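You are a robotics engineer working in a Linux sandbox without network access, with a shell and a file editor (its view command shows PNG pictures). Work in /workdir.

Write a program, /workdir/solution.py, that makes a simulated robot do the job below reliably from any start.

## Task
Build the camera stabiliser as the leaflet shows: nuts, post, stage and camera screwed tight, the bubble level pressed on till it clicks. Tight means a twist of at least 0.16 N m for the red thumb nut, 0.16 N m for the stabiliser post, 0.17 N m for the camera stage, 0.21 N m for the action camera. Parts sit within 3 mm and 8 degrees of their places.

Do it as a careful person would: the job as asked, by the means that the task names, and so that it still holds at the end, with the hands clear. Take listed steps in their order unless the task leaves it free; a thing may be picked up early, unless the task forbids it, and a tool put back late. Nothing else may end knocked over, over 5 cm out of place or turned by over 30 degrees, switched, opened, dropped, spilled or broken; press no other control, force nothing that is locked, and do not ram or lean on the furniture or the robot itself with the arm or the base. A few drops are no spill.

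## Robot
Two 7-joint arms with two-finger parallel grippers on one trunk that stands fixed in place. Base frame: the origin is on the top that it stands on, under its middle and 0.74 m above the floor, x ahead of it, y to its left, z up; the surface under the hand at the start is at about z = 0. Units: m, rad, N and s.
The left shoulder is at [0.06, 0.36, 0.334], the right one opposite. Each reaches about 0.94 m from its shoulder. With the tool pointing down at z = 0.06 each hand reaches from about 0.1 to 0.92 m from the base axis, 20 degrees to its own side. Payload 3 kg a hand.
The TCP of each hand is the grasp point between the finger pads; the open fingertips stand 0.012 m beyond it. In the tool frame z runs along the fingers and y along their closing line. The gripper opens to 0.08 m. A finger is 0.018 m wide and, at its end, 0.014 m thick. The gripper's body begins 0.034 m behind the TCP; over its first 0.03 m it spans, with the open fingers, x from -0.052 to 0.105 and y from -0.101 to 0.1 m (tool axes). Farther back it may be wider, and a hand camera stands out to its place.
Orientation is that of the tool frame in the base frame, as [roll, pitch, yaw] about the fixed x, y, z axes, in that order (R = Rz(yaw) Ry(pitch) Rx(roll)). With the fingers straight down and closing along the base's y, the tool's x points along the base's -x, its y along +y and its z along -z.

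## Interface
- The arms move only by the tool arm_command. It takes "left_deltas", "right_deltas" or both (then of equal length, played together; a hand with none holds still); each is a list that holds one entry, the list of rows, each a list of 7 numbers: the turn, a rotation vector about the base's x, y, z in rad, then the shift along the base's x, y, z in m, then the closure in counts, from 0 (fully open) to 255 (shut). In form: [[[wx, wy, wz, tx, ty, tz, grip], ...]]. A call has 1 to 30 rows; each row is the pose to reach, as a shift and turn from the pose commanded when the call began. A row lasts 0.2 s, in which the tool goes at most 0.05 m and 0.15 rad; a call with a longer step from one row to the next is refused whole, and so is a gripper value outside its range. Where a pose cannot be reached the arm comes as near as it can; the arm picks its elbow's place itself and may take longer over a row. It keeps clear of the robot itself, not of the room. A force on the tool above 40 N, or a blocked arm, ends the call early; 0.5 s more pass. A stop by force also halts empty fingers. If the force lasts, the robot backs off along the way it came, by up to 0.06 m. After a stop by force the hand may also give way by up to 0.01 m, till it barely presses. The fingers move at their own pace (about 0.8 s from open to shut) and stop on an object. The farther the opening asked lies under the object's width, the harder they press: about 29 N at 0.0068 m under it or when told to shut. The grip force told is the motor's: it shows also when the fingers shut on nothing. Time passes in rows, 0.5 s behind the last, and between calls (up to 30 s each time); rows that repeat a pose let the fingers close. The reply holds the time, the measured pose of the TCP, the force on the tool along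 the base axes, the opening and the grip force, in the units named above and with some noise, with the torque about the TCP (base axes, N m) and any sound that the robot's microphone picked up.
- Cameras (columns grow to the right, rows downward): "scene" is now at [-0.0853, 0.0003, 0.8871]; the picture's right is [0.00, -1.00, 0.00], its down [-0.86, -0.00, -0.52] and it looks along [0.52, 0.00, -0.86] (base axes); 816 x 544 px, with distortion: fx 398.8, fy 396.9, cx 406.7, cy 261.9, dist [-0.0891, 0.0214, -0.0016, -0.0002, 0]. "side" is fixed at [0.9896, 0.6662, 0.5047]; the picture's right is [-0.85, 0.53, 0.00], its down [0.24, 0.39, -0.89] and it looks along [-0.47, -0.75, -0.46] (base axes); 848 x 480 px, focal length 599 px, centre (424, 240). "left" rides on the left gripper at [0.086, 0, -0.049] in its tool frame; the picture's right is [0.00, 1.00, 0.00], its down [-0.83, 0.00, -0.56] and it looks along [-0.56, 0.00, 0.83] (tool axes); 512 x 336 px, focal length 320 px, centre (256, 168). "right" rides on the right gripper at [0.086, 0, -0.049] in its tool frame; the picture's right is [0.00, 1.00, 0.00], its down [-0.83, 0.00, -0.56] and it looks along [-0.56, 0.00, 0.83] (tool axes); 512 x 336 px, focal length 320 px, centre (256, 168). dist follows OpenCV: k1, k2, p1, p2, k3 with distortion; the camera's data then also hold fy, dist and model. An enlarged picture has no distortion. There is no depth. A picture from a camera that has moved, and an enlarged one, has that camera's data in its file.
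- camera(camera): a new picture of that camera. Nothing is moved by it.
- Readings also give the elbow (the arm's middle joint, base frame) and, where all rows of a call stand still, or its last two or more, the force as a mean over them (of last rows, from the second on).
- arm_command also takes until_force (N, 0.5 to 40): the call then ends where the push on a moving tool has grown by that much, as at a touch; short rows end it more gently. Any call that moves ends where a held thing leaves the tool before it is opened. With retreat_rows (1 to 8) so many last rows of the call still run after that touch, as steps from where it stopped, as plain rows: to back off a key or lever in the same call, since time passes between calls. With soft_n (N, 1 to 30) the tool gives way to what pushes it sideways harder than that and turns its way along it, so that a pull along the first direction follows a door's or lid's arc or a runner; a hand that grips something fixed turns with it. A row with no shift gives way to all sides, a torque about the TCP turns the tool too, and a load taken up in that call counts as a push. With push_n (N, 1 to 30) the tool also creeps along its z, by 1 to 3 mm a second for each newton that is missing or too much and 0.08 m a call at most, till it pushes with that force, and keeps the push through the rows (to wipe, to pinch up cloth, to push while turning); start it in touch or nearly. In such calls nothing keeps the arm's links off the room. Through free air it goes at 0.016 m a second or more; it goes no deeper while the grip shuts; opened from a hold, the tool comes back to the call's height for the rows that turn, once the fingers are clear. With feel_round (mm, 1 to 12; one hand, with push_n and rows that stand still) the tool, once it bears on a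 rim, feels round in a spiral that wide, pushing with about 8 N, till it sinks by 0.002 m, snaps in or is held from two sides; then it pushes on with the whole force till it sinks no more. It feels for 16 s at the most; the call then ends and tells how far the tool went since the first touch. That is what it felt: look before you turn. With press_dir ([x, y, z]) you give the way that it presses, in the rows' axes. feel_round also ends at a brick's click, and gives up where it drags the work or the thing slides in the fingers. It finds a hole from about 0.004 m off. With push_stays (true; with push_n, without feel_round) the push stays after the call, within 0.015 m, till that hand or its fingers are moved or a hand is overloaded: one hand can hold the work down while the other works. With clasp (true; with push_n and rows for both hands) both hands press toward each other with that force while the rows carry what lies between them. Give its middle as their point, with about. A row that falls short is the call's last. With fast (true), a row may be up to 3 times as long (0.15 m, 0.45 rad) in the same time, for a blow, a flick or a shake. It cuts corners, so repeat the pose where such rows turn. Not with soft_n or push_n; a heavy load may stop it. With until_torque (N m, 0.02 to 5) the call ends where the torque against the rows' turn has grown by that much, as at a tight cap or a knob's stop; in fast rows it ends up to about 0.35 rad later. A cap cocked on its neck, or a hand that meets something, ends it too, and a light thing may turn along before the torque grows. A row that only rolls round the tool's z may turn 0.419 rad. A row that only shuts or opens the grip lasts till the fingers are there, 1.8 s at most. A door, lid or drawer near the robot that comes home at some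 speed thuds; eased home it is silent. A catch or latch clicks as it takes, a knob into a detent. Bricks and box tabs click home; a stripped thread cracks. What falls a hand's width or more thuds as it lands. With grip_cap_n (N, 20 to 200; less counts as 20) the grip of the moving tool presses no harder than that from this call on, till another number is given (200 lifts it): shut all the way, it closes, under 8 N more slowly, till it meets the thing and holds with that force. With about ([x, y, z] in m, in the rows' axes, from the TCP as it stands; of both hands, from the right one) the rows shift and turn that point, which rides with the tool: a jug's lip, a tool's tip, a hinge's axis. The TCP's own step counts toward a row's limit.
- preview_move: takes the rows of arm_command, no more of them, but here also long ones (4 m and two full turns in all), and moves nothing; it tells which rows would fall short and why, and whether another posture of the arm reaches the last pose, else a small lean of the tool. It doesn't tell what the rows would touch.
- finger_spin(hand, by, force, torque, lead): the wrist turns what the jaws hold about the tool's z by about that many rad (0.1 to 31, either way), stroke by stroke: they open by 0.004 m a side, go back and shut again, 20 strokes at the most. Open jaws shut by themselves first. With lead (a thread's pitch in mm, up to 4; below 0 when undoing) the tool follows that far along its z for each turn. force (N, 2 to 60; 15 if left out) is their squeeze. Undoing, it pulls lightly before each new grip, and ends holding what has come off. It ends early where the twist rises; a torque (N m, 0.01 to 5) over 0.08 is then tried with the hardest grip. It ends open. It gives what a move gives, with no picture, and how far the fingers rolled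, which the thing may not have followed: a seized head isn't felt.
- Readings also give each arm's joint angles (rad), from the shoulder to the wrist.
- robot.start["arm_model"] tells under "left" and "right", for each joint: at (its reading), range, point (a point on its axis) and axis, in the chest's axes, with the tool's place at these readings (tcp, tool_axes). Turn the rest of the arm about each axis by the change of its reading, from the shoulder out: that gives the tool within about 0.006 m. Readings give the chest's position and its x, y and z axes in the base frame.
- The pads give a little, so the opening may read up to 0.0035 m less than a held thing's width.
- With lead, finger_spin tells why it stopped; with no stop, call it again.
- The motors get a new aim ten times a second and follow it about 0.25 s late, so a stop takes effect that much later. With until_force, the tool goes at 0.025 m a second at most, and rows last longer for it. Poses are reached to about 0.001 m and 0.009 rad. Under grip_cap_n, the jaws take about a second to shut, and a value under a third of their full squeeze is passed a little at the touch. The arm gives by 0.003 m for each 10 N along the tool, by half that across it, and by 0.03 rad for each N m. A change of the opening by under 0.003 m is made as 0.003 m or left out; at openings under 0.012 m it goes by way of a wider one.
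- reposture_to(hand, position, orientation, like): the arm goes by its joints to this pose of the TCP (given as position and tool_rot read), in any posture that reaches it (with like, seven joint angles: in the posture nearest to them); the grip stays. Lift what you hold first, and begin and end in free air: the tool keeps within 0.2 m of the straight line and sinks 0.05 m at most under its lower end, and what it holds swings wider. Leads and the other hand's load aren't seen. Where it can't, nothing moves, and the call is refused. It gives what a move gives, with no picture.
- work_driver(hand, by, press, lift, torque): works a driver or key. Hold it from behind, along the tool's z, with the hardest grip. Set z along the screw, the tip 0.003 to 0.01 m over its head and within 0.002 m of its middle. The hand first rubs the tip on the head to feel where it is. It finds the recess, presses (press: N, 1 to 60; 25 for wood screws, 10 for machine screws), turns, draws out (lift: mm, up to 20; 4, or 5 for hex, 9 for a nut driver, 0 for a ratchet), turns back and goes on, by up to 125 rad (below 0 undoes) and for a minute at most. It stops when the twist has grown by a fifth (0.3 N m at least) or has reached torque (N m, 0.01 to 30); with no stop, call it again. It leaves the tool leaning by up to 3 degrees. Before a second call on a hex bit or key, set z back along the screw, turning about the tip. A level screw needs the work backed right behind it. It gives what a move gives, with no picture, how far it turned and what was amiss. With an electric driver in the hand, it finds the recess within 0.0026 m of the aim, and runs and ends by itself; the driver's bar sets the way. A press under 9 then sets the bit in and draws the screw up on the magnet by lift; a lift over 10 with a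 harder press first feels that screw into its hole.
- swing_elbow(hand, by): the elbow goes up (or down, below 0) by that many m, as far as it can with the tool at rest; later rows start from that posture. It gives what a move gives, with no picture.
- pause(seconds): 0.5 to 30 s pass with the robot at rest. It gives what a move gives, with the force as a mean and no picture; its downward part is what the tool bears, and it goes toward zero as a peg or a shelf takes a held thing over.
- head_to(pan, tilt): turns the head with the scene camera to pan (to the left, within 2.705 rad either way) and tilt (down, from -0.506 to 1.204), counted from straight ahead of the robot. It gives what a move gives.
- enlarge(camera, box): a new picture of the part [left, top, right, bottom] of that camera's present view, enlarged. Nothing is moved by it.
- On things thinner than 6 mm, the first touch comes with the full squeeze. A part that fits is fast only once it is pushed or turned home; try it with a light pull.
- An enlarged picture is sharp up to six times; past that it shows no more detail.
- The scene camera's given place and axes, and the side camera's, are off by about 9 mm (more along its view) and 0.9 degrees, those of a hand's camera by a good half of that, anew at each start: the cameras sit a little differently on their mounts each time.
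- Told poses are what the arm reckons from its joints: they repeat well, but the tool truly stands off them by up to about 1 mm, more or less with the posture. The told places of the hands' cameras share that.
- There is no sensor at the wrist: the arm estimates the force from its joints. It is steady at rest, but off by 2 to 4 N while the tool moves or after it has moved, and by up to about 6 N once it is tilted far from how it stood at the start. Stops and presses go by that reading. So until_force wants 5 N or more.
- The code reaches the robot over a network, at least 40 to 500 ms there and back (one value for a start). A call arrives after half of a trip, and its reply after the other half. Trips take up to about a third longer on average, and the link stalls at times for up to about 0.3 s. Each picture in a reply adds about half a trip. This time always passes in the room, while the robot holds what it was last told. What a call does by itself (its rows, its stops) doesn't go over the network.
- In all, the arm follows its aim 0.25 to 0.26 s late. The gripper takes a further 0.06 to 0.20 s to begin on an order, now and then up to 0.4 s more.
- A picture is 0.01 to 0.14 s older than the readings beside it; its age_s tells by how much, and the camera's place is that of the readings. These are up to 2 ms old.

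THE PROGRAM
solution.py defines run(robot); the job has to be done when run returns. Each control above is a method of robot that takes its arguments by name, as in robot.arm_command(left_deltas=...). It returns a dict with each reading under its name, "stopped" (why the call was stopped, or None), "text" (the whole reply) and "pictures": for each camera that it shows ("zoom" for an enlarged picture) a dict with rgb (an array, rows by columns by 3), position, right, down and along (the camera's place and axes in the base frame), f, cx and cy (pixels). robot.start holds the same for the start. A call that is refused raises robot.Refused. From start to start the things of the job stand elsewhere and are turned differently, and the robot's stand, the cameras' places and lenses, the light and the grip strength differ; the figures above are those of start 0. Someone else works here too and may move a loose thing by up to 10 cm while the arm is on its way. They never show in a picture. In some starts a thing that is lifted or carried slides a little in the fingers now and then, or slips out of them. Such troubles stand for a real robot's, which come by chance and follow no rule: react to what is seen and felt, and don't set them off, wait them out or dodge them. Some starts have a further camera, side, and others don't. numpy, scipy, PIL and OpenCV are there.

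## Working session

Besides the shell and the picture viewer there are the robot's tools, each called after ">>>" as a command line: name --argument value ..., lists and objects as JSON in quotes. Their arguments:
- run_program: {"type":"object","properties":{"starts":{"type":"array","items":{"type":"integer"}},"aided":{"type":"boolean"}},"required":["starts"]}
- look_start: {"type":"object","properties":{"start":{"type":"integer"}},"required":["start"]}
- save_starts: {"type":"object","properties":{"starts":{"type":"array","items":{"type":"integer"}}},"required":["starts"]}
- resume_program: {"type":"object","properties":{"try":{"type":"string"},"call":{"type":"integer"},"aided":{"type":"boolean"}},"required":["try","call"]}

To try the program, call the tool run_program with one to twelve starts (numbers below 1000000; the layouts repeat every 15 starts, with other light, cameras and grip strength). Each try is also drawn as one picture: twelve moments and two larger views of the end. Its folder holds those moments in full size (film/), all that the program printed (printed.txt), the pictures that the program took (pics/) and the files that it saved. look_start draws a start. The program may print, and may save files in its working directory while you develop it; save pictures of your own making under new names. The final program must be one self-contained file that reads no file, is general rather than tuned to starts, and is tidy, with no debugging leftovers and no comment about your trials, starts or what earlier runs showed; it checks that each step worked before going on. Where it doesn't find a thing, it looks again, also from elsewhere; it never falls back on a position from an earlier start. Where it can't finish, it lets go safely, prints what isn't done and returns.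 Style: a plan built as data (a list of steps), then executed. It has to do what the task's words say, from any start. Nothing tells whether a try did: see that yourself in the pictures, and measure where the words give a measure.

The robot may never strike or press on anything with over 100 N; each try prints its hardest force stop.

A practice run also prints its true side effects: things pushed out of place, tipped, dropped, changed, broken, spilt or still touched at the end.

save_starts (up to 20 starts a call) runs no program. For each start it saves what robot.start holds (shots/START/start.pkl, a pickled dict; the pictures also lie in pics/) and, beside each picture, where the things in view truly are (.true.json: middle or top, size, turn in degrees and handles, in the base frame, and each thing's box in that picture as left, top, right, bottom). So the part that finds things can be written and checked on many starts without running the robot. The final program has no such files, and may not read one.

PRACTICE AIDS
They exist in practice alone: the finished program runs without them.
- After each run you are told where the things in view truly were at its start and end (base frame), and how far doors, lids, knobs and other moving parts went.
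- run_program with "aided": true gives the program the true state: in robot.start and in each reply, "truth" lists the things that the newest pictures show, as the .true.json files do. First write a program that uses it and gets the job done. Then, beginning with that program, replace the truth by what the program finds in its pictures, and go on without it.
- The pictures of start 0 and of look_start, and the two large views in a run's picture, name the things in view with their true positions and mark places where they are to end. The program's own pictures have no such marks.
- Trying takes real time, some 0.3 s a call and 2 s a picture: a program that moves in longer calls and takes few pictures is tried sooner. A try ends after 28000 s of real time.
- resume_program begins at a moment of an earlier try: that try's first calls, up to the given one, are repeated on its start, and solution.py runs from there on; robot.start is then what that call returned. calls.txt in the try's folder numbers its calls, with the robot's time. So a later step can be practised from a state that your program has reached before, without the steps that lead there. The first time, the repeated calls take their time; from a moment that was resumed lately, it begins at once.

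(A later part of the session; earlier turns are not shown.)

View /workdir/runs/033_start1506/film.png

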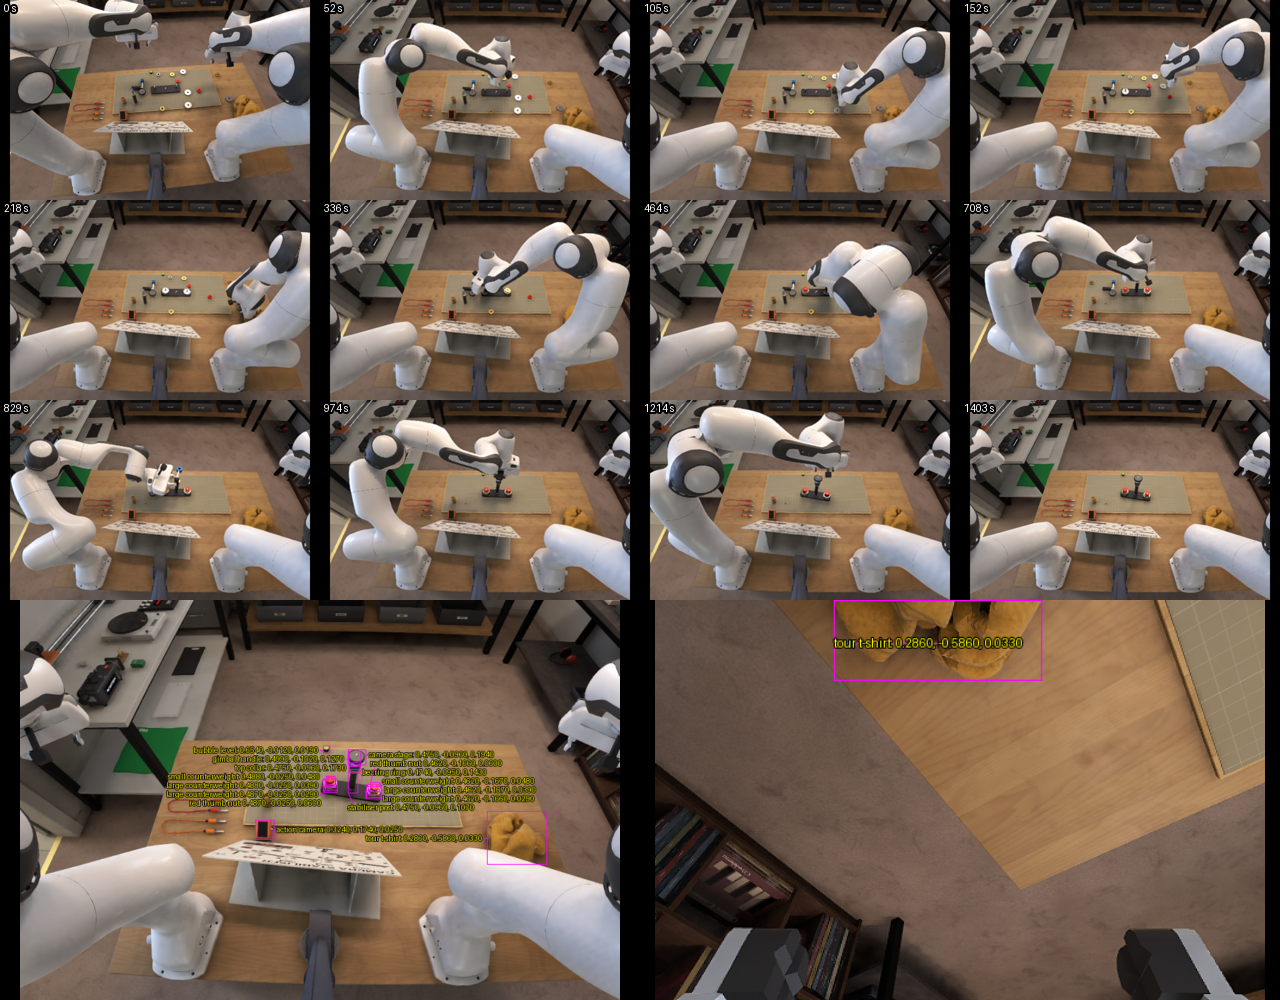

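```bash
cd /workdir; cmp solution.py tmp/final_033.py && echo same; ls runs | tail -15; sed -n 560,660p runs/033_start1506/calls.txt | cut -c1-220; cat runs/033_start1506/printed.txt
```

```text
same
032_start132
032_start133
032_start134
033_start129
033_start131
033_start1500
033_start1501
033_start1503
033_start1504
033_start1506
033_start1507
033_start1508
033_start1512
033_start1513
033_start1514
560 899.0 s enlarge
561 902.5 s arm_command
562 902.6 s enlarge
563 907.0 s arm_command
564 907.1 s enlarge
565 908.1 s arm_command
566 910.5 s arm_command
567 912.1 s arm_command
568 913.3 s arm_command
569 914.3 s arm_command
570 918.2 s arm_command
571 919.0 s arm_command
572 919.1 s enlarge
573 921.8 s arm_command
574 923.2 s arm_command
575 924.6 s arm_command
576 926.6 s arm_command
577 928.0 s arm_command
578 929.2 s arm_command
579 935.5 s arm_command
580 936.5 s arm_command
581 937.9 s arm_command
582 938.7 s arm_command
583 941.9 s arm_command
584 943.6 s arm_command
585 946.6 s arm_command
586 947.7 s arm_command
587 949.1 s arm_command
588 949.9 s arm_command
589 953.1 s arm_command
590 954.6 s arm_command
591 957.6 s arm_command
592 958.6 s arm_command
593 960.0 s arm_command
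594 960.8 s arm_command
595 964.0 s arm_command
596 965.7 s arm_command
597 968.5 s arm_command
598 974.2 s arm_command
599 975.2 s arm_command
600 976.7 s arm_command
601 977.5 s arm_command
602 980.1 s arm_command
603 981.8 s arm_command
604 983.0 s arm_command
605 984.0 s arm_command
606 985.4 s arm_command
607 986.2 s arm_command
608 988.0 s arm_command
609 989.2 s arm_command
610 990.2 s arm_command
611 991.6 s arm_command
612 992.4 s arm_command
613 994.1 s arm_command
614 996.1 s arm_command
615 997.1 s arm_command
616 999.0 s arm_command
617 999.8 s arm_command
618 1001.2 s arm_command
619 1002.2 s arm_command
620 1003.4 s arm_command
621 1004.4 s arm_command
622 1005.6 s arm_command
623 1006.9 s arm_command
624 1009.7 s reposture_to
625 1009.9 s enlarge
626 1010.0 s enlarge
627 1010.8 s enlarge
628 1023.8 s arm_command
629 1023.9 s enlarge
630 1030.3 s arm_command
631 1031.5 s arm_command
632 1032.5 s arm_command
633 1035.0 s reposture_to
634 1035.1 s enlarge
635 1035.3 s enlarge
636 1036.2 s enlarge
637 1044.3 s arm_command
638 1044.4 s enlarge
639 1049.9 s arm_command
640 1051.1 s arm_command
641 1052.1 s arm_command
642 1054.4 s reposture_to
643 1054.5 s enlarge
644 1054.7 s enlarge
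645 1055.5 s enlarge
646 1063.0 s arm_command
647 1063.1 s enlarge
648 1068.7 s arm_command
649 1069.9 s arm_command
650 1070.9 s arm_command
651 1074.0 s reposture_to
652 1074.1 s enlarge
653 1074.3 s enlarge
654 1075.3 s enlarge
655 1083.2 s arm_command
656 1083.3 s enlarge
657 1089.0 s arm_command
658 1090.2 s arm_command
659 1091.2 s arm_command
660 1093.5 s reposture_to
The red thumb nut bears a twist of 0.38 N m.
The red thumb nut bears a twist of 0.37 N m.
The stabiliser post bears a twist of 0.26 N m.
screw on the stage: the camera stage has come off its thread
screw on the stage: the work is not where it was
screw on the stage: the work is not where it was
screw on the stage: the work is not where it was
screw on the stage: the work is not where it was
screw on the stage: the work is not where it was
screw on the stage: the work is not where it was
screw on the stage: the work is not where it was
screw on the stage: the work is not where it was
screw on the stage: the work is not where it was
screw on the stage: the work is not where it was
screw on the stage: the work is not where it was
screw on the stage: the work is not where it was
screw on the stage: the work is not where it was
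screw on the stage: the work is not where it was
screw on the stage: the work is not where it was
screw on the stage: the work is not where it was
screw on the stage: the work is not where it was
screw on the stage: the work is not where it was
screw on the stage: the work is not where it was
Not done: screw on the stage, screw on the camera, press on the bubble level, point the handle ahead again, take the hands away
```

```bash
cd /workdir; wc -l src/*.py; cat src/f_job.py
```

```text
   230 src/a_geometry.py
   173 src/b_parts.py
   476 src/c_vision.py
   342 src/d_arm.py
   108 src/e_grasps.py
   907 src/f_job.py
  2236 total
# ---------------------------------------------------------------------------- the job

THREAD_PITCH = 1.25 * MM
HOVER = 0.045
TOUCH, PULL, PRESS = 8, 1.5, 30  # N
PINCHED = 0.65                   # of a grip's width: fingers that close farther hold something else
SPRING = 2 / MM                  # N by which a pull counts less for each m that the part comes up
BEARS = 0.09                     # N m that a freely running thread seldom takes
NUDGE, LAST_BIT = 0.05, 1.0      # rad: a twist to test with, and the end of a thread, which is run down slowly


def around(point, radius):
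    return point + radius * np.vstack([np.eye(3), -np.eye(3)])


class Eyes:
    """Finds things and keeps the model of the bench up to date."""

    def __init__(self, robot, bench, arms):
        self.robot, self.bench, self.arms = robot, bench, arms
        self.head, self.head_pose = Camera(robot, "scene", bench), None
        self.struck_off, self.dismissed = [], []

    def from_head(self, centre, width):
        view = self.head.view(self.head.enlarge(self.head_pose, centre + np.outer((-0.5, 0.5), Y * width)))
        view.in_the_way = [arm.bulk() for arm in self.arms]
        return view

    def halves(self):
        return [self.from_head(self.bench.mat.pose.p * (0.85, 1, 0) + Y * y, 0.74) for y in (-0.21, 0.21)]

    def first_survey(self):
        """Finds the mat, the foot and the leaflet, and tunes the head camera on the mat's edges."""
        bench = self.bench
        for arm in self.arms:
            arm.park()
        self.robot.head_to(pan=0, tilt=1.0)
        self.head_pose = camera_pose(self.robot.camera(camera="scene")["pictures"]["scene"])
        wide = self.from_head(X * 0.42, 1.3)
        wide.mat_colour = self.head.mat_colour = wide.colour_at(grid((0.4, 0.6, 0.02), (-0.2, 0.2, 0.02), 0))
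        ahead = grid((0.3, 0.7, 0.01), (-0.55, 0.55, 0.01), 0)
        bench.mat = bench.candidates(wide, MAT, wide.middle_of("mat", ahead), [])[0]
        halves = self.halves()
        sheet = Thing(Kind("sheet", MAT.solids[:1]), bench.mat.pose)
        self.head.mount = fit([sheet], [v.only("mat") for v in halves], (40, 25, 15, 8, 4, 3),
                              (30, 30, 0, 0, 0, 5), mount=True)
        bench.mat.pose = sheet.pose
        for view in (wide, *halves):
            view.pose = view.told @ self.head.mount
        between_arms = grid((0.1, 0.3, 0.005), (-0.27, 0.27, 0.005), 0.14)
        bench.fixtures = bench.candidates(wide, LEAFLET, wide.middle_of("paper", between_arms), [])[:1]
        self.find_foot(wide, halves)
        found = bench.recognise(halves, {PEG: 1, **self.lacking()}, bench.in_area, bench.things)
        bench.fixtures += [t for t in found if t.kind is PEG and bench.outside(t.centre) < -PEG.solids[0].corner]
        bench.loose = [t for t in found if t.kind is not PEG]

    def find_foot(self, wide, halves):
        bench = self.bench
        found = bench.recognise([wide], {FOOT: 1}, bench.in_area, [bench.mat, *bench.fixtures])
        if not found:
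            raise Failed("the foot is not to be seen")
        fit(found, halves, (3, 2, 2), (10, 10, 0, 0, 0, 2))
        pose = upright(found[0].pose.p, np.pi / 2 + wrapped(found[0].pose.yaw - np.pi / 2, np.pi))
        bench.built = bench.built or [Thing(FOOT, pose)]
        bench.move_work(pose)

    def lacking(self):
        there = [t.kind for t in (*self.bench.built, *self.bench.loose)]
        return {kind: kind.count - there.count(kind) for kind in PARTS if kind.count > there.count(kind)}

    def unsearched(self, points):
        return self.bench.in_area(points) & np.all([norm((points - p)[..., :2]) > 0.015 for p in self.dismissed], 0)

    def forget(self, thing):
        """Strikes a part off the list. If it was doubtful, or is struck off again, its place is passed over."""
        self.bench.loose.remove(thing)
        if thing.score < CLEAR or any(norm(thing.centre - place) < 0.015 for place in self.struck_off):
            self.dismissed.append(thing.centre)
        self.struck_off.append(thing.centre)

    def survey(self):
        """Looks the whole bench over again with the head camera."""
        bench = self.bench
        for arm in self.arms:
            arm.park()
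        halves = self.halves()
        if self.seek_work(halves, (0,))[0] < CLEAR:
            self.find_foot(self.from_head(bench.mat.pose.p, 1.1), halves)
        bench.loose = [t for t in bench.loose if likeness([t], halves, bench.apart_from(t)) > CLEAR]
        bench.loose += bench.recognise(halves, self.lacking(), self.unsearched, bench.things)

    def search(self, kind):
        """Sweeps the bench with the hand cameras till a part of this kind turns up."""
        bench = self.bench
        for y, x in product(np.linspace(-0.42, 0.42, 7), (-0.22, -0.05, 0.12)):
            place = bench.mat.pose((y, x, MAT_HEIGHT))
            arm = self.take(self.nearest_arms(place)[0])
            try:
                view = self.look(arm, around(place, 0.16), 0.32)
            except OutOfReach:
                continue
            found = bench.recognise([view], self.lacking(), self.unsearched, bench.things)
            bench.loose += [thing for thing in found if thing.score > (PLAUSIBLE + CLEAR) / 2]
            if any(t.kind is kind for t in bench.loose):
                return

    def nearest_arms(self, point):
        return sorted(self.arms, key=lambda arm: norm(arm.shoulder - point))

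    def take(self, arm):
        """Clears the field for one arm."""
        arm.other.park()
        arm.unwind()
        return arm

    def look(self, arm, points, distance, thing=None, unlike=None, lean=0, margin=WIDE):
        """Brings the hand camera to where it sees the points, or a thing among them, and takes a view."""
        centre = (points.min(0) + points.max(0)) / 2
        sights = thing.hull[::7] if thing else centre + (points - centre) * 0.1 + Z * 0.02
        others = self.bench.apart_from(thing, self.bench.mat)
        options = []
        for yaw, farther, tip in product(np.arange(0, 360, 30) * DEG, (0, 0.05, 0.11, 0.18), {lean, 20, -15}):
            R = turn(Z * yaw) @ turn(-Y * tip * DEG) @ DOWN
            pose = Pose(centre - R @ arm.lens(Z * (distance + farther)), R)
            if Course(arm).is_clear([pose], margin):
                cost = 6 * farther + 0.02 * abs(tip - lean) + 0.1 * arm.roll_to(pose)
                cost += 0.15 * abs(wrapped(yaw)) + 4 * hidden(sights, pose(arm.lens.p), others).mean()
                ray = np.insert(np.linspace(centre, pose(arm.lens.p), 8), 3, 0.01, axis=1)
                cost += 60 * self.bench.intrusion(np.vstack([hand_at(pose.shifted(-Z * 0.02), FULL_GAP), ray]))
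                if unlike:
                    cost += 2 * max(0.0, 0.8 - angle_between(unlike.pose.axis, R @ arm.lens.axis))
                options.append((cost, pose))
        for _, pose in sorted(options, key=lambda o: o[0]):
            course = Course(arm, FULL_GAP).travel(pose, margin)
            if course:
                arm.run(course)
                return arm.snap(points)
        raise OutOfReach("found no place to look from")

    def calibrate(self, arm):
        """Finds how a hand camera sits on its mount, from views all round the foot."""
        bench, views = self.bench, []
        first = not any(a.calibrated for a in self.arms)
        seen_from_head, others = bench.foot.pose, bench.apart_from(bench.mat, bench.foot)
        view = self.look(arm, around(bench.foot.centre, 0.16), 0.27, bench.foot, margin=0.035)
        foot = bench.candidates(view, FOOT, view.project(bench.foot.centre), others)[0]
        if foot.score < PLAUSIBLE:
            raise Failed("the foot is not where it was")
        views.append(view)
        outward = np.sign(arm.shoulder[1])
        for yaw, tip, distance, along in ((55, 0, 0.2, 0.06), (30, 25, 0.22, -0.07), (0, 0, 0.14, -0.07),
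                                          (-10, -12, 0.15, 0.07), (-50, 20, 0.2, 0.07), (-90, 0, 0.24, 0),
                                          (-130, 10, 0.18, -0.06), (-175, 0, 0.16, 0.03)):
            for farther in (0, 0.04, 0.08, 0.13):
                R = turn(Z * yaw * DEG * outward) @ turn(-Y * tip * DEG) @ DOWN
                pose = Pose(foot.centre + Y * along - R @ arm.lens(Z * (distance + farther)), R)
                course = Course(arm, FULL_GAP).travel(pose, 0.035)
                if course and course.is_clear([pose], 0.03):
                    arm.run(course)
                    views.append(arm.snap(np.vstack([foot.hull, around(foot.centre, 0.12)])))
                    fit([foot], views[-1:], (12, 8, 4), (10, 10, 0, 0, 0, 3), others)
                    arm.camera.mount = fit([foot], views, (10, 6, 3, 2), (10, 10, 0, 0, 0, 2), others, mount=True)
                    break
        arm.camera.mount = fit([foot], views, (2, 1.5, 1, 1), (3, 3, 0, 0, 0, 1), others, mount=True)
        if len(views) < 5 or min(likeness([foot], [v], others) for v in views) < PLAUSIBLE:
            arm.camera.mount = Pose()
            raise Failed("the views of the foot do not agree")
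        arm.calibrated = True
        yaw = seen_from_head.yaw + wrapped(foot.pose.yaw - seen_from_head.yaw, np.pi)
        motion = upright(np.r_[foot.pose.p[:2], MAT_HEIGHT], yaw) @ seen_from_head.inverse()
        head_was_off = first and norm(foot.pose.p - seen_from_head.p) < 0.03
        for thing in bench.things if head_was_off else bench.built:
            thing.pose = motion @ thing.pose
        if head_was_off:
            self.head.mount = self.head_pose.inverse() @ motion @ self.head_pose @ self.head.mount

    def examine(self, arm, thing):
        """Measures a loose part from two sides, and brings its neighbours up to date."""
        bench, kind, place = self.bench, thing.kind, thing.centre
        first = self.look(arm, around(place, 0.12), 0.17 + 1.5 * kind.radius, thing)

        def near(points):
            return norm((points - place)[..., :2]) < 0.115

        stale = [t for t in bench.loose if t is thing or norm((t.centre - place)[:2]) < 0.09 and t.kind is not POST
                 and first.in_sight(t.hull[::7], bench.apart_from(t, bench.mat)).mean() > 0.7]
        found = bench.recognise([first], Counter(t.kind for t in stale), near, bench.apart_from(*stale), stale)
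        for old, new in sorted(product(stale, found), key=lambda pair: norm(pair[0].centre - pair[1].centre)):
            if old.kind is new.kind and old in stale and new in found:
                old.pose, old.score = new.pose, new.score
                stale.remove(old)
                found.remove(new)
        if thing in stale:
            self.forget(thing)
            raise Failed(f"the {kind.name} is not where it was seen")
        views = [first, self.look(arm, around(thing.centre, kind.radius + 0.025), 0.13 + 1.5 * kind.radius, thing, first)]
        best = bench.resolve(thing, views)
        if min(likeness([best], [view], bench.apart_from(thing)) for view in views) < PLAUSIBLE:
            self.forget(thing)
            raise Failed(f"the two views of the {kind.name} do not agree")
        if kind.reversible and best.pose.axis[2] < 0:
            best.pose = best.pose.turned(best.pose.R[:, 0] * np.pi, best.centre)
        if best.pose.tilt < 3 * DEG:
            best.pose = best.pose.turned(swing(best.pose.axis, Z), best.centre)
        height = bench.height_over_ground(kind, best.pose)
        thing.pose, thing.score = best.pose.shifted(-Z * height * (abs(height) < 2.5 * MM)), best.score

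    def seek_work(self, views, yaws, also_hiding=()):
        """The likeness and the foot's pose of the work's best fit, begun from these turns. The handle swings freely."""
        bench, found = self.bench, []
        rigid = [t for t in bench.built if t.kind is not HANDLE]
        others = [*bench.apart_from(bench.mat, *rigid), *also_hiding]
        for yaw in yaws:
            work = [t.moved(Pose().turned(Z * yaw * DEG, bench.foot.pose.p)) for t in rigid]
            fit(work, views, (8, 5, 3, 2, 1) if found else (4, 3, 2, 1), (4, 4, 0, 0, 0, 2), others)
            score = likeness(work, views, others, enough=60)
            if score > CLEAR:
                return score, work[0].pose
            found.append((score * (0.7 if yaw else 0.85 if found else 1), work[0].pose))
        return max(found, key=lambda f: f[0])

    def follow_work(self, view, also_hiding, twisted=False):
        """Follows the work, which stands loose on the mat and is dragged round by a hard twist."""
        score, pose = self.seek_work([view], (0, 0, *range(-4, -60, -5), 4, 9) if twisted else (0, 0), also_hiding)
        if score < PLAUSIBLE:
            raise Failed("the work is not where it was")
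        self.bench.move_work(pose)

    def relate(self, part, pivot):
        """Finds with the head camera how a held part hangs over the work, turned about the upright through a pivot."""
        bench = self.bench
        view = self.from_head((part.centre + bench.foot.centre) / 2, 0.36)
        score, seen = self.seek_work([view], (0, 0), [part])
        if score < PLAUSIBLE or norm(seen.p - bench.foot.pose.p) > 6 * MM:
            raise Failed("the work is not where it was")
        view.pose = view.pose.shifted(bench.foot.pose.p - seen.p)
        part = copy(part)
        fit([part], [view], (4, 3, 2, 1.5), (0.3, 0.7, 0.3, 0, 0, 2), bench.things, about=pivot)
        return part


class Job:
    def __init__(self, robot, plan):
        self.robot, self.bench, self.to_do = robot, Bench(), list(plan)
        self.arms = [Arm(robot, side, self.bench) for side in ("right", "left")]
        self.arms[1].other, self.arms[0].other = self.arms
        self.eyes = Eyes(robot, self.bench, self.arms)
        self.missed = []     # the poses of grasps that did not work
        self.pending = None  # the part that is on its pin but not yet known to be home
        self.turned = 0.0    # how far that part has been screwed on

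    # ---- places

    def seat(self, step):
        return self.bench.foot.pose @ Pose(np.array(step.seat) * MM)

    def pin(self, step):
        """The built part that carries a step's pin, and the pin's tip in that part's frame."""
        seat, tips = self.seat(step), []
        for thing in self.bench.built:
            on_axis = norm(seat.local(thing.hull)[:, :2]) < 2 * MM
            if on_axis.any():
                tips.append((np.r_[seat.p[:2], thing.hull[on_axis, 2].max()], thing))
        tip, thing = max(tips, key=lambda t: t[0][2])
        return thing, thing.pose.local(tip)

    @contextmanager
    def foreseen(self, thing):
        """The bench as it will be when a loose part has its turn."""
        bench = self.bench
        now = bench.built, bench.loose
        earlier = [step for step in takewhile(lambda step: step.kind is not thing.kind, self.to_do) if step.seat]
< truncated lines 280-607 >
...duct(np.arange(0, highest, 3 * MM), range(0, 360, 360 if kind.round else 10)):
            pose = seat @ upright(Z * height, yaw * DEG) @ kind.hanging
            guesses.append(Thing(kind, pose))
            slide(view, guesses[-1], others, 1.5 * MM)
            guesses[-1].pose = pose
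        guesses = sorted(guesses, key=lambda g: -g.score)[:4]
        for guess in guesses:
            fit([guess], [view], (4, 3, 2, 1.5, 1), (0.2, 0.2, 3, 0, 0, 0 if kind.round else 8), others, about=seat.p)
            guess.score = likeness([guess], [view], others) * (guess.pose.p[2] > seat.p[2] - 5 * MM)
        return max(guesses, key=lambda g: g.score)

    def holds(self, arm, part):
        """The grasps for a part that sits on its pin, each with the course to just before it and on to it."""
        for grasp in sorted(grasps(self.bench, part, True),
                            key=lambda g: self.effort(arm, g) + 0.1 * abs(wrapped(g.pose.yaw - np.pi))):
            before = Course(arm, grasp.gap).travel(grasp.before)
            there = before.straight(grasp.pose, close_to=[part])
            if there:
                yield grasp, before, there

    def take_hold(self, arm, part):
        """Grips a part that sits on its pin, from above."""
        for grasp, course, _ in self.holds(arm, part):
            if grasp.pose.axis[2] < -0.99:
                return self.grip(arm, part, grasp, course)
        raise Failed(f"found no way to grip the {part.kind.name} on its pin")

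    def drive(self, arm, step, drive_home, home, again):
        """Drives the held part home and lets go of it. Tells whether that felt right."""
        try:
            with self.bench.without(self.pending):
                return drive_home(arm, step, home, again)
        finally:
            self.let_go(arm)

    def bring(self, arm, step):
        """Carries the held part to its pin and sets it on. If it is lost over the pin, it may have fallen onto it."""
        try:
            arm.run(self.way_to_seat(Course(arm), step))
            if step.turns and step.kind.round:
                arm.roll(max(0.0, self.free_roll(arm, 1) - 0.6))
            return self.thread_on(arm, step)
        except Slipped as slip:
            if norm((slip.part.pose.p - self.seat(step).p)[:2]) < 0.02:
                self.suspect_on_pin(step)
            raise

    def suspect_on_pin(self, step):
        self.pending, self.turned = Thing(step.kind, self.seat(step)), 0.0
        self.bench.built.append(self.pending)

    def see_home(self, arm, step, drive_home, felt_home):
        """Looks at the part on its pin, and drives it on till it is both felt and seen to be home."""
        part = self.pending
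        for tolerance in (3.2 * MM, 4.5 * MM, 4.5 * MM):
            if not self.sight(arm, step, part):
                raise Missing(f"the {step.kind.name} is not on its pin")
            part.pose = raised(part.pose, self.seat(step).p[2])
            height = part.pose.p[2] - self.seat(step).p[2]
            if felt_home and height < tolerance:
                part.pose = upright(self.seat(step).p, part.pose.yaw) @ step.kind.hanging
                return
            self.take_hold(arm, part)
            felt_home = self.drive(arm, step, drive_home, arm.aim.shifted(-Z * height), True)
        raise Failed(f"the {step.kind.name} does not go home")

    def mount(self, step, drive_home):
        """Takes a part to its seat. One that is nowhere on the bench may have fallen onto its pin."""
        thing = None if self.pending else self.choose(step.kind)
        if thing:
            arm = self.fetch(thing, step)
            home = self.bring(arm, step)
            self.pending = arm.load.moved(arm.pose)
            self.bench.built.append(self.pending)
            felt_home = self.drive(arm, step, drive_home, home, False)
        else:
            if not self.pending:
                self.suspect_on_pin(step)
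            arm, felt_home = self.eyes.take(self.eyes.nearest_arms(self.pending.centre + Y * step.side)[0]), False
        try:
            self.see_home(arm, step, drive_home, felt_home)
        except Missing:
            self.bench.built.remove(self.pending)
            self.pending = None
            raise
        self.pending = None

    def push_down(self, arm, step, home, again):
        if again:
            arm.go(home, 0.003, until_force=2 * TOUCH)
        return True

    def push_to_click(self, arm, step, home, again):
        if again or not arm.clicked:
            self.press(arm)
        return arm.clicked or again

    def try_twist(self, arm, gap):
        """Turns the held part on by a hair and opens the fingers. Returns the twist that this takes off the wrist."""
        arm.roll(-NUDGE, NUDGE * 0.6)
        twist, arm.load = arm.torque[2], None
        arm.set_gap(gap)
        return abs(twist - arm.torque[2])

    def turn_tight(self, arm, step, home, again):
        """Screws the held part down in strokes till, at the end of its thread, it bears its twist twice running."""
        width, axis, part, twists = arm.gap, arm.pose(arm.load.pose.p), self.pending, []
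        length = step.turns * 2 * np.pi
        give_up = max(self.turned, length) + 5 * np.pi
        if again:
            arm.go(home, 0.003, until_force=TOUCH)
            twists = [BEARS]  # it may be tight already
        for _ in range(int(3 * step.turns) + 22):
            room, before = self.free_roll(arm, -1) - 3 * NUDGE, arm.pose
            whole = min(room, max(abs(length - self.turned), 3 * NUDGE))
            quick = np.clip(length - LAST_BIT - self.turned, 0, whole)
            strokes = (quick, ROW_ROLL, 0.4), (whole - quick, 0.12 if width < 0.03 else 0.06, step.brake)
            for angle, rate, brake in strokes if room > 0.3 and not twists else ():
                sink = min(angle * THREAD_PITCH / (2 * np.pi), max(0.0, arm.aim.p[2] - home.p[2]))
                if angle > NUDGE and arm.roll(-angle, rate, sink, axis, until_torque=brake):
                    break
            twist = self.try_twist(arm, width + 0.012 if step.kind.round else FULL_GAP)
            twists = [*twists, twist] if twist > BEARS else []
            stroke = (0.2 + lean_and_roll(before, arm.pose)[1]) % (2 * np.pi) - 0.2
            part.pose, self.turned = part.pose.turned(-Z * stroke), self.turned + stroke
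            faces_ahead = step.kind.round or not DEG < wrapped(part.pose.yaw - self.seat(step).yaw) < 25 * DEG
            is_tight = min([0, 0, *twists][-2:]) > step.twist + step.spare and self.turned > length - LAST_BIT
            if is_tight and faces_ahead or len(twists) == 10:
                print(f"The {step.kind.name} bears a twist of {np.mean(twists[-2:]):.2f} N m.")
                return True
            if self.turned > give_up:
                break
            arm.relax()
            arm.go(Pose(np.r_[axis[:2], max(arm.aim.p[2], home.p[2])], turn(swing(arm.aim.axis, -Z)) @ arm.aim.R))
            if self.free_roll(arm, -1) < (2 * NUDGE if twists else 2):
                back = self.free_roll(arm, 1)
                arm.roll(back if step.kind.round else np.pi * (back >= np.pi))
            arm.set_gap(0)
            if abs(arm.gap - width) > 3 * MM:
                raise Failed(f"the {step.kind.name} has come off its thread")
            axis = arm.aim.p
        return False

    # ---- the steps

    def look_round(self, step):
        self.bench.clear()
        self.eyes.first_survey()

    def tune_cameras(self, step):
        for arm in self.arms[::-1]:
            if not arm.calibrated:
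                self.eyes.calibrate(self.eyes.take(arm))

    def slide_on(self, step):
        self.mount(step, self.push_down)

    def screw_on(self, step):
        self.mount(step, self.turn_tight)

    def press_on(self, step):
        self.mount(step, self.push_to_click)
        if any(arm.clicked for arm in self.arms):
            print(f"The {step.kind.name} has clicked home.")

    def stays_in_reach(self, thing):
        with self.foreseen(thing):
            roomy = [grasp for grasp in grasps(self.bench, thing, False) if grasp.margin == WIDE]
            return any(self.way_to_grasp(arm, thing, grasp)[1] for arm in self.arms for grasp in roomy[:12])

    def make_room(self, step):
        """Moves those parts away that no hand could reach beside the growing stabiliser."""
        self.finish(step)
        near = [t for t in self.bench.loose if t.kind is not POST and norm(t.centre - self.bench.foot.centre) < 0.22]
        for thing in [t for t in near if not self.stays_in_reach(t)]:
            self.move_away(thing)

    def way_to_swing(self, arm, part, pivot, angle):
        """The most of an angle by which a part can be swung in one grasp, that grasp and the course to it."""
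        ways = []
        for grasp, before, course in islice(self.holds(arm, part), 12):
            with self.bench.without(part):
                for partly in np.linspace(0, angle, int(abs(angle) / 0.25) + 2)[1:]:
                    pose = grasp.pose.turned(Z * partly, pivot)
                    course = course.straight(pose, close_to=self.bench.built)
                    if not course.straight(pose.shifted(-pose.axis * BACK_OFF), close_to=self.bench.built):
                        break
                    ways.append((partly, grasp, before))
                else:
                    break
        return max(ways, key=lambda way: abs(way[0]), default=None)

    def point_handle(self, step):
        """Swings the handle round on the post till it points as the leaflet shows."""
        seated, handle = next(s for s in PLAN if s.kind is HANDLE), next(t for t in self.bench.built if t.kind is HANDLE)
        arm = self.eyes.take(max(self.arms, key=lambda arm: norm(arm.pose.p - arm.berth.p)))
        for attempt in range(6):
            if not self.sight(arm, seated, handle):
                raise Failed("the handle is not to be seen on the post")
            seat = self.seat(seated)
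            handle.pose = upright(seat.p, handle.pose.yaw) @ HANDLE.hanging
            off = wrapped(seat.yaw - handle.pose.yaw)
            if abs(off) < 4 * DEG:
                return
            off += np.sign(off) * min(attempt, 2) * DEG
            way = self.way_to_swing(arm, handle, seat.p, off)
            if not way:
                arm = self.eyes.take(arm.other)
                continue
            self.grip(arm, handle, *way[1:])
            arm.roll(way[0], ROW_TURN, about=seat.p, until_torque=seated.brake)
            handle.pose = arm.load.moved(arm.pose).pose
            self.let_go(arm)
        raise Failed("the handle does not point ahead")

    def finish(self, step):
        for arm in self.arms:
            arm.park()

    # ---- carrying out the plan

    def free_hands(self):
        """After a failure: puts down what is held, and backs off."""
        for arm in self.arms:
            arm.aim = arm.pose
            with suppress(Failed, self.robot.Refused):
                if arm.load:
                    arm.go(raised(arm.pose, max(t.top for t in self.bench.built) + arm.load.kind.height + 0.04), 0.01)
                    self.lay_down(arm)
                    continue
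            with suppress(Failed, self.robot.Refused):
                if arm.load:
                    arm.go(Pose(arm.pose.p * (1, 1, 0), arm.pose.R), 0.01, until_force=TOUCH)
            with suppress(self.robot.Refused):
                if norm(arm.pose.p - arm.berth.p) > 0.01:
                    self.let_go(arm)

    def attempt(self, step):
        """Does a step, and after a failure looks round and tries again. Tells whether it is done."""
        for attempt in range(20 if step.needed else 2):
            try:
                if attempt and self.bench.built:
                    self.eyes.survey()
                step.action(self, step)
                return True
            except Exception as trouble:  # whatever went wrong, nothing may stay in the hands
                print(f"{step.name}: {trouble}")
                self.free_hands()
        return False

    def carry_out(self):
        """Works through the plan. Returns the steps that are not done."""
        left_out = []
        while self.to_do:
            step = self.to_do[0]
            if not self.attempt(step):
                if step.needed:
                    with suppress(Failed, self.robot.Refused):
                        self.finish(step)
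                    break
                left_out.append(step)
            self.to_do.pop(0)
        return left_out + self.to_do


@dataclass(eq=False)
class Step:
    name: str
    action: object
    kind: Kind = None
    seat: tuple = None        # the part's place in the foot's frame, in mm
    turns: float = 0          # after which its thread begins to bear
    twist: float = 0          # N m that make it tight
    spare: float = 0.02       # N m more that have to be read, for the reading is unsteady
    brake: float = 0.3        # N m at which a turn is broken off
    entry: float = np.inf     # mm by which it has surely slipped over its pin, without a pull to try it
    heading: float = None     # degrees against the foot at which it is set on, to face ahead when it is tight
    side: int = 1             # the hand that is preferred: 1 is the left one
    push_fit: bool = False
    needed: bool = True       # whether the later steps depend on it


STUDS = (STUD_SPACING, -STUD_SPACING)
PLAN = [
    Step("look round", Job.look_round),
    Step("tune the hand cameras", Job.tune_cameras),
    *[Step("put on a large counterweight", Job.slide_on, LARGE, (x, 0, z), entry=6, side=-1)
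      for z in (12, 22) for x in STUDS],
    *[Step("put on a small counterweight", Job.slide_on, SMALL, (x, 0, 32), entry=6, side=-1) for x in STUDS],
    *[Step("screw on a thumb nut", Job.screw_on, NUT, (x, 0, 41), turns=6.41, twist=0.16, spare=0.07, entry=3, side=-1)
      for x in STUDS],
    Step("make room round the foot", Job.make_room, needed=False),
    Step("screw on the post", Job.screw_on, POST, (0, 0, 12), turns=3.96, twist=0.16, brake=0.22),
    Step("put on the bearing ring", Job.slide_on, RING, (0, 0, 128), entry=16),
    Step("put on the handle", Job.slide_on, HANDLE, (0, 0, 136), entry=16),
    Step("point the handle ahead", Job.point_handle, needed=False),
    Step("put on the collar", Job.slide_on, COLLAR, (0, 0, 156), entry=16),
    Step("screw on the stage", Job.screw_on, STAGE, (0, 0, 167.5), turns=2.96, twist=0.17),
    Step("screw on the camera", Job.screw_on, CAMERA, (0, 0, 189.5), turns=2.96, twist=0.21, heading=-4),
    Step("press on the bubble level", Job.press_on, LEVEL, (0, 0, 233.5), entry=3, push_fit=True),
    Step("point the handle ahead again", Job.point_handle, needed=False),
    Step("take the hands away", Job.finish),
]


def run(robot):
    not_done = Job(robot, PLAN).carry_out()
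    print("Not done: " + ", ".join(step.name for step in not_done) if not_done else "The stabiliser is built.")
```

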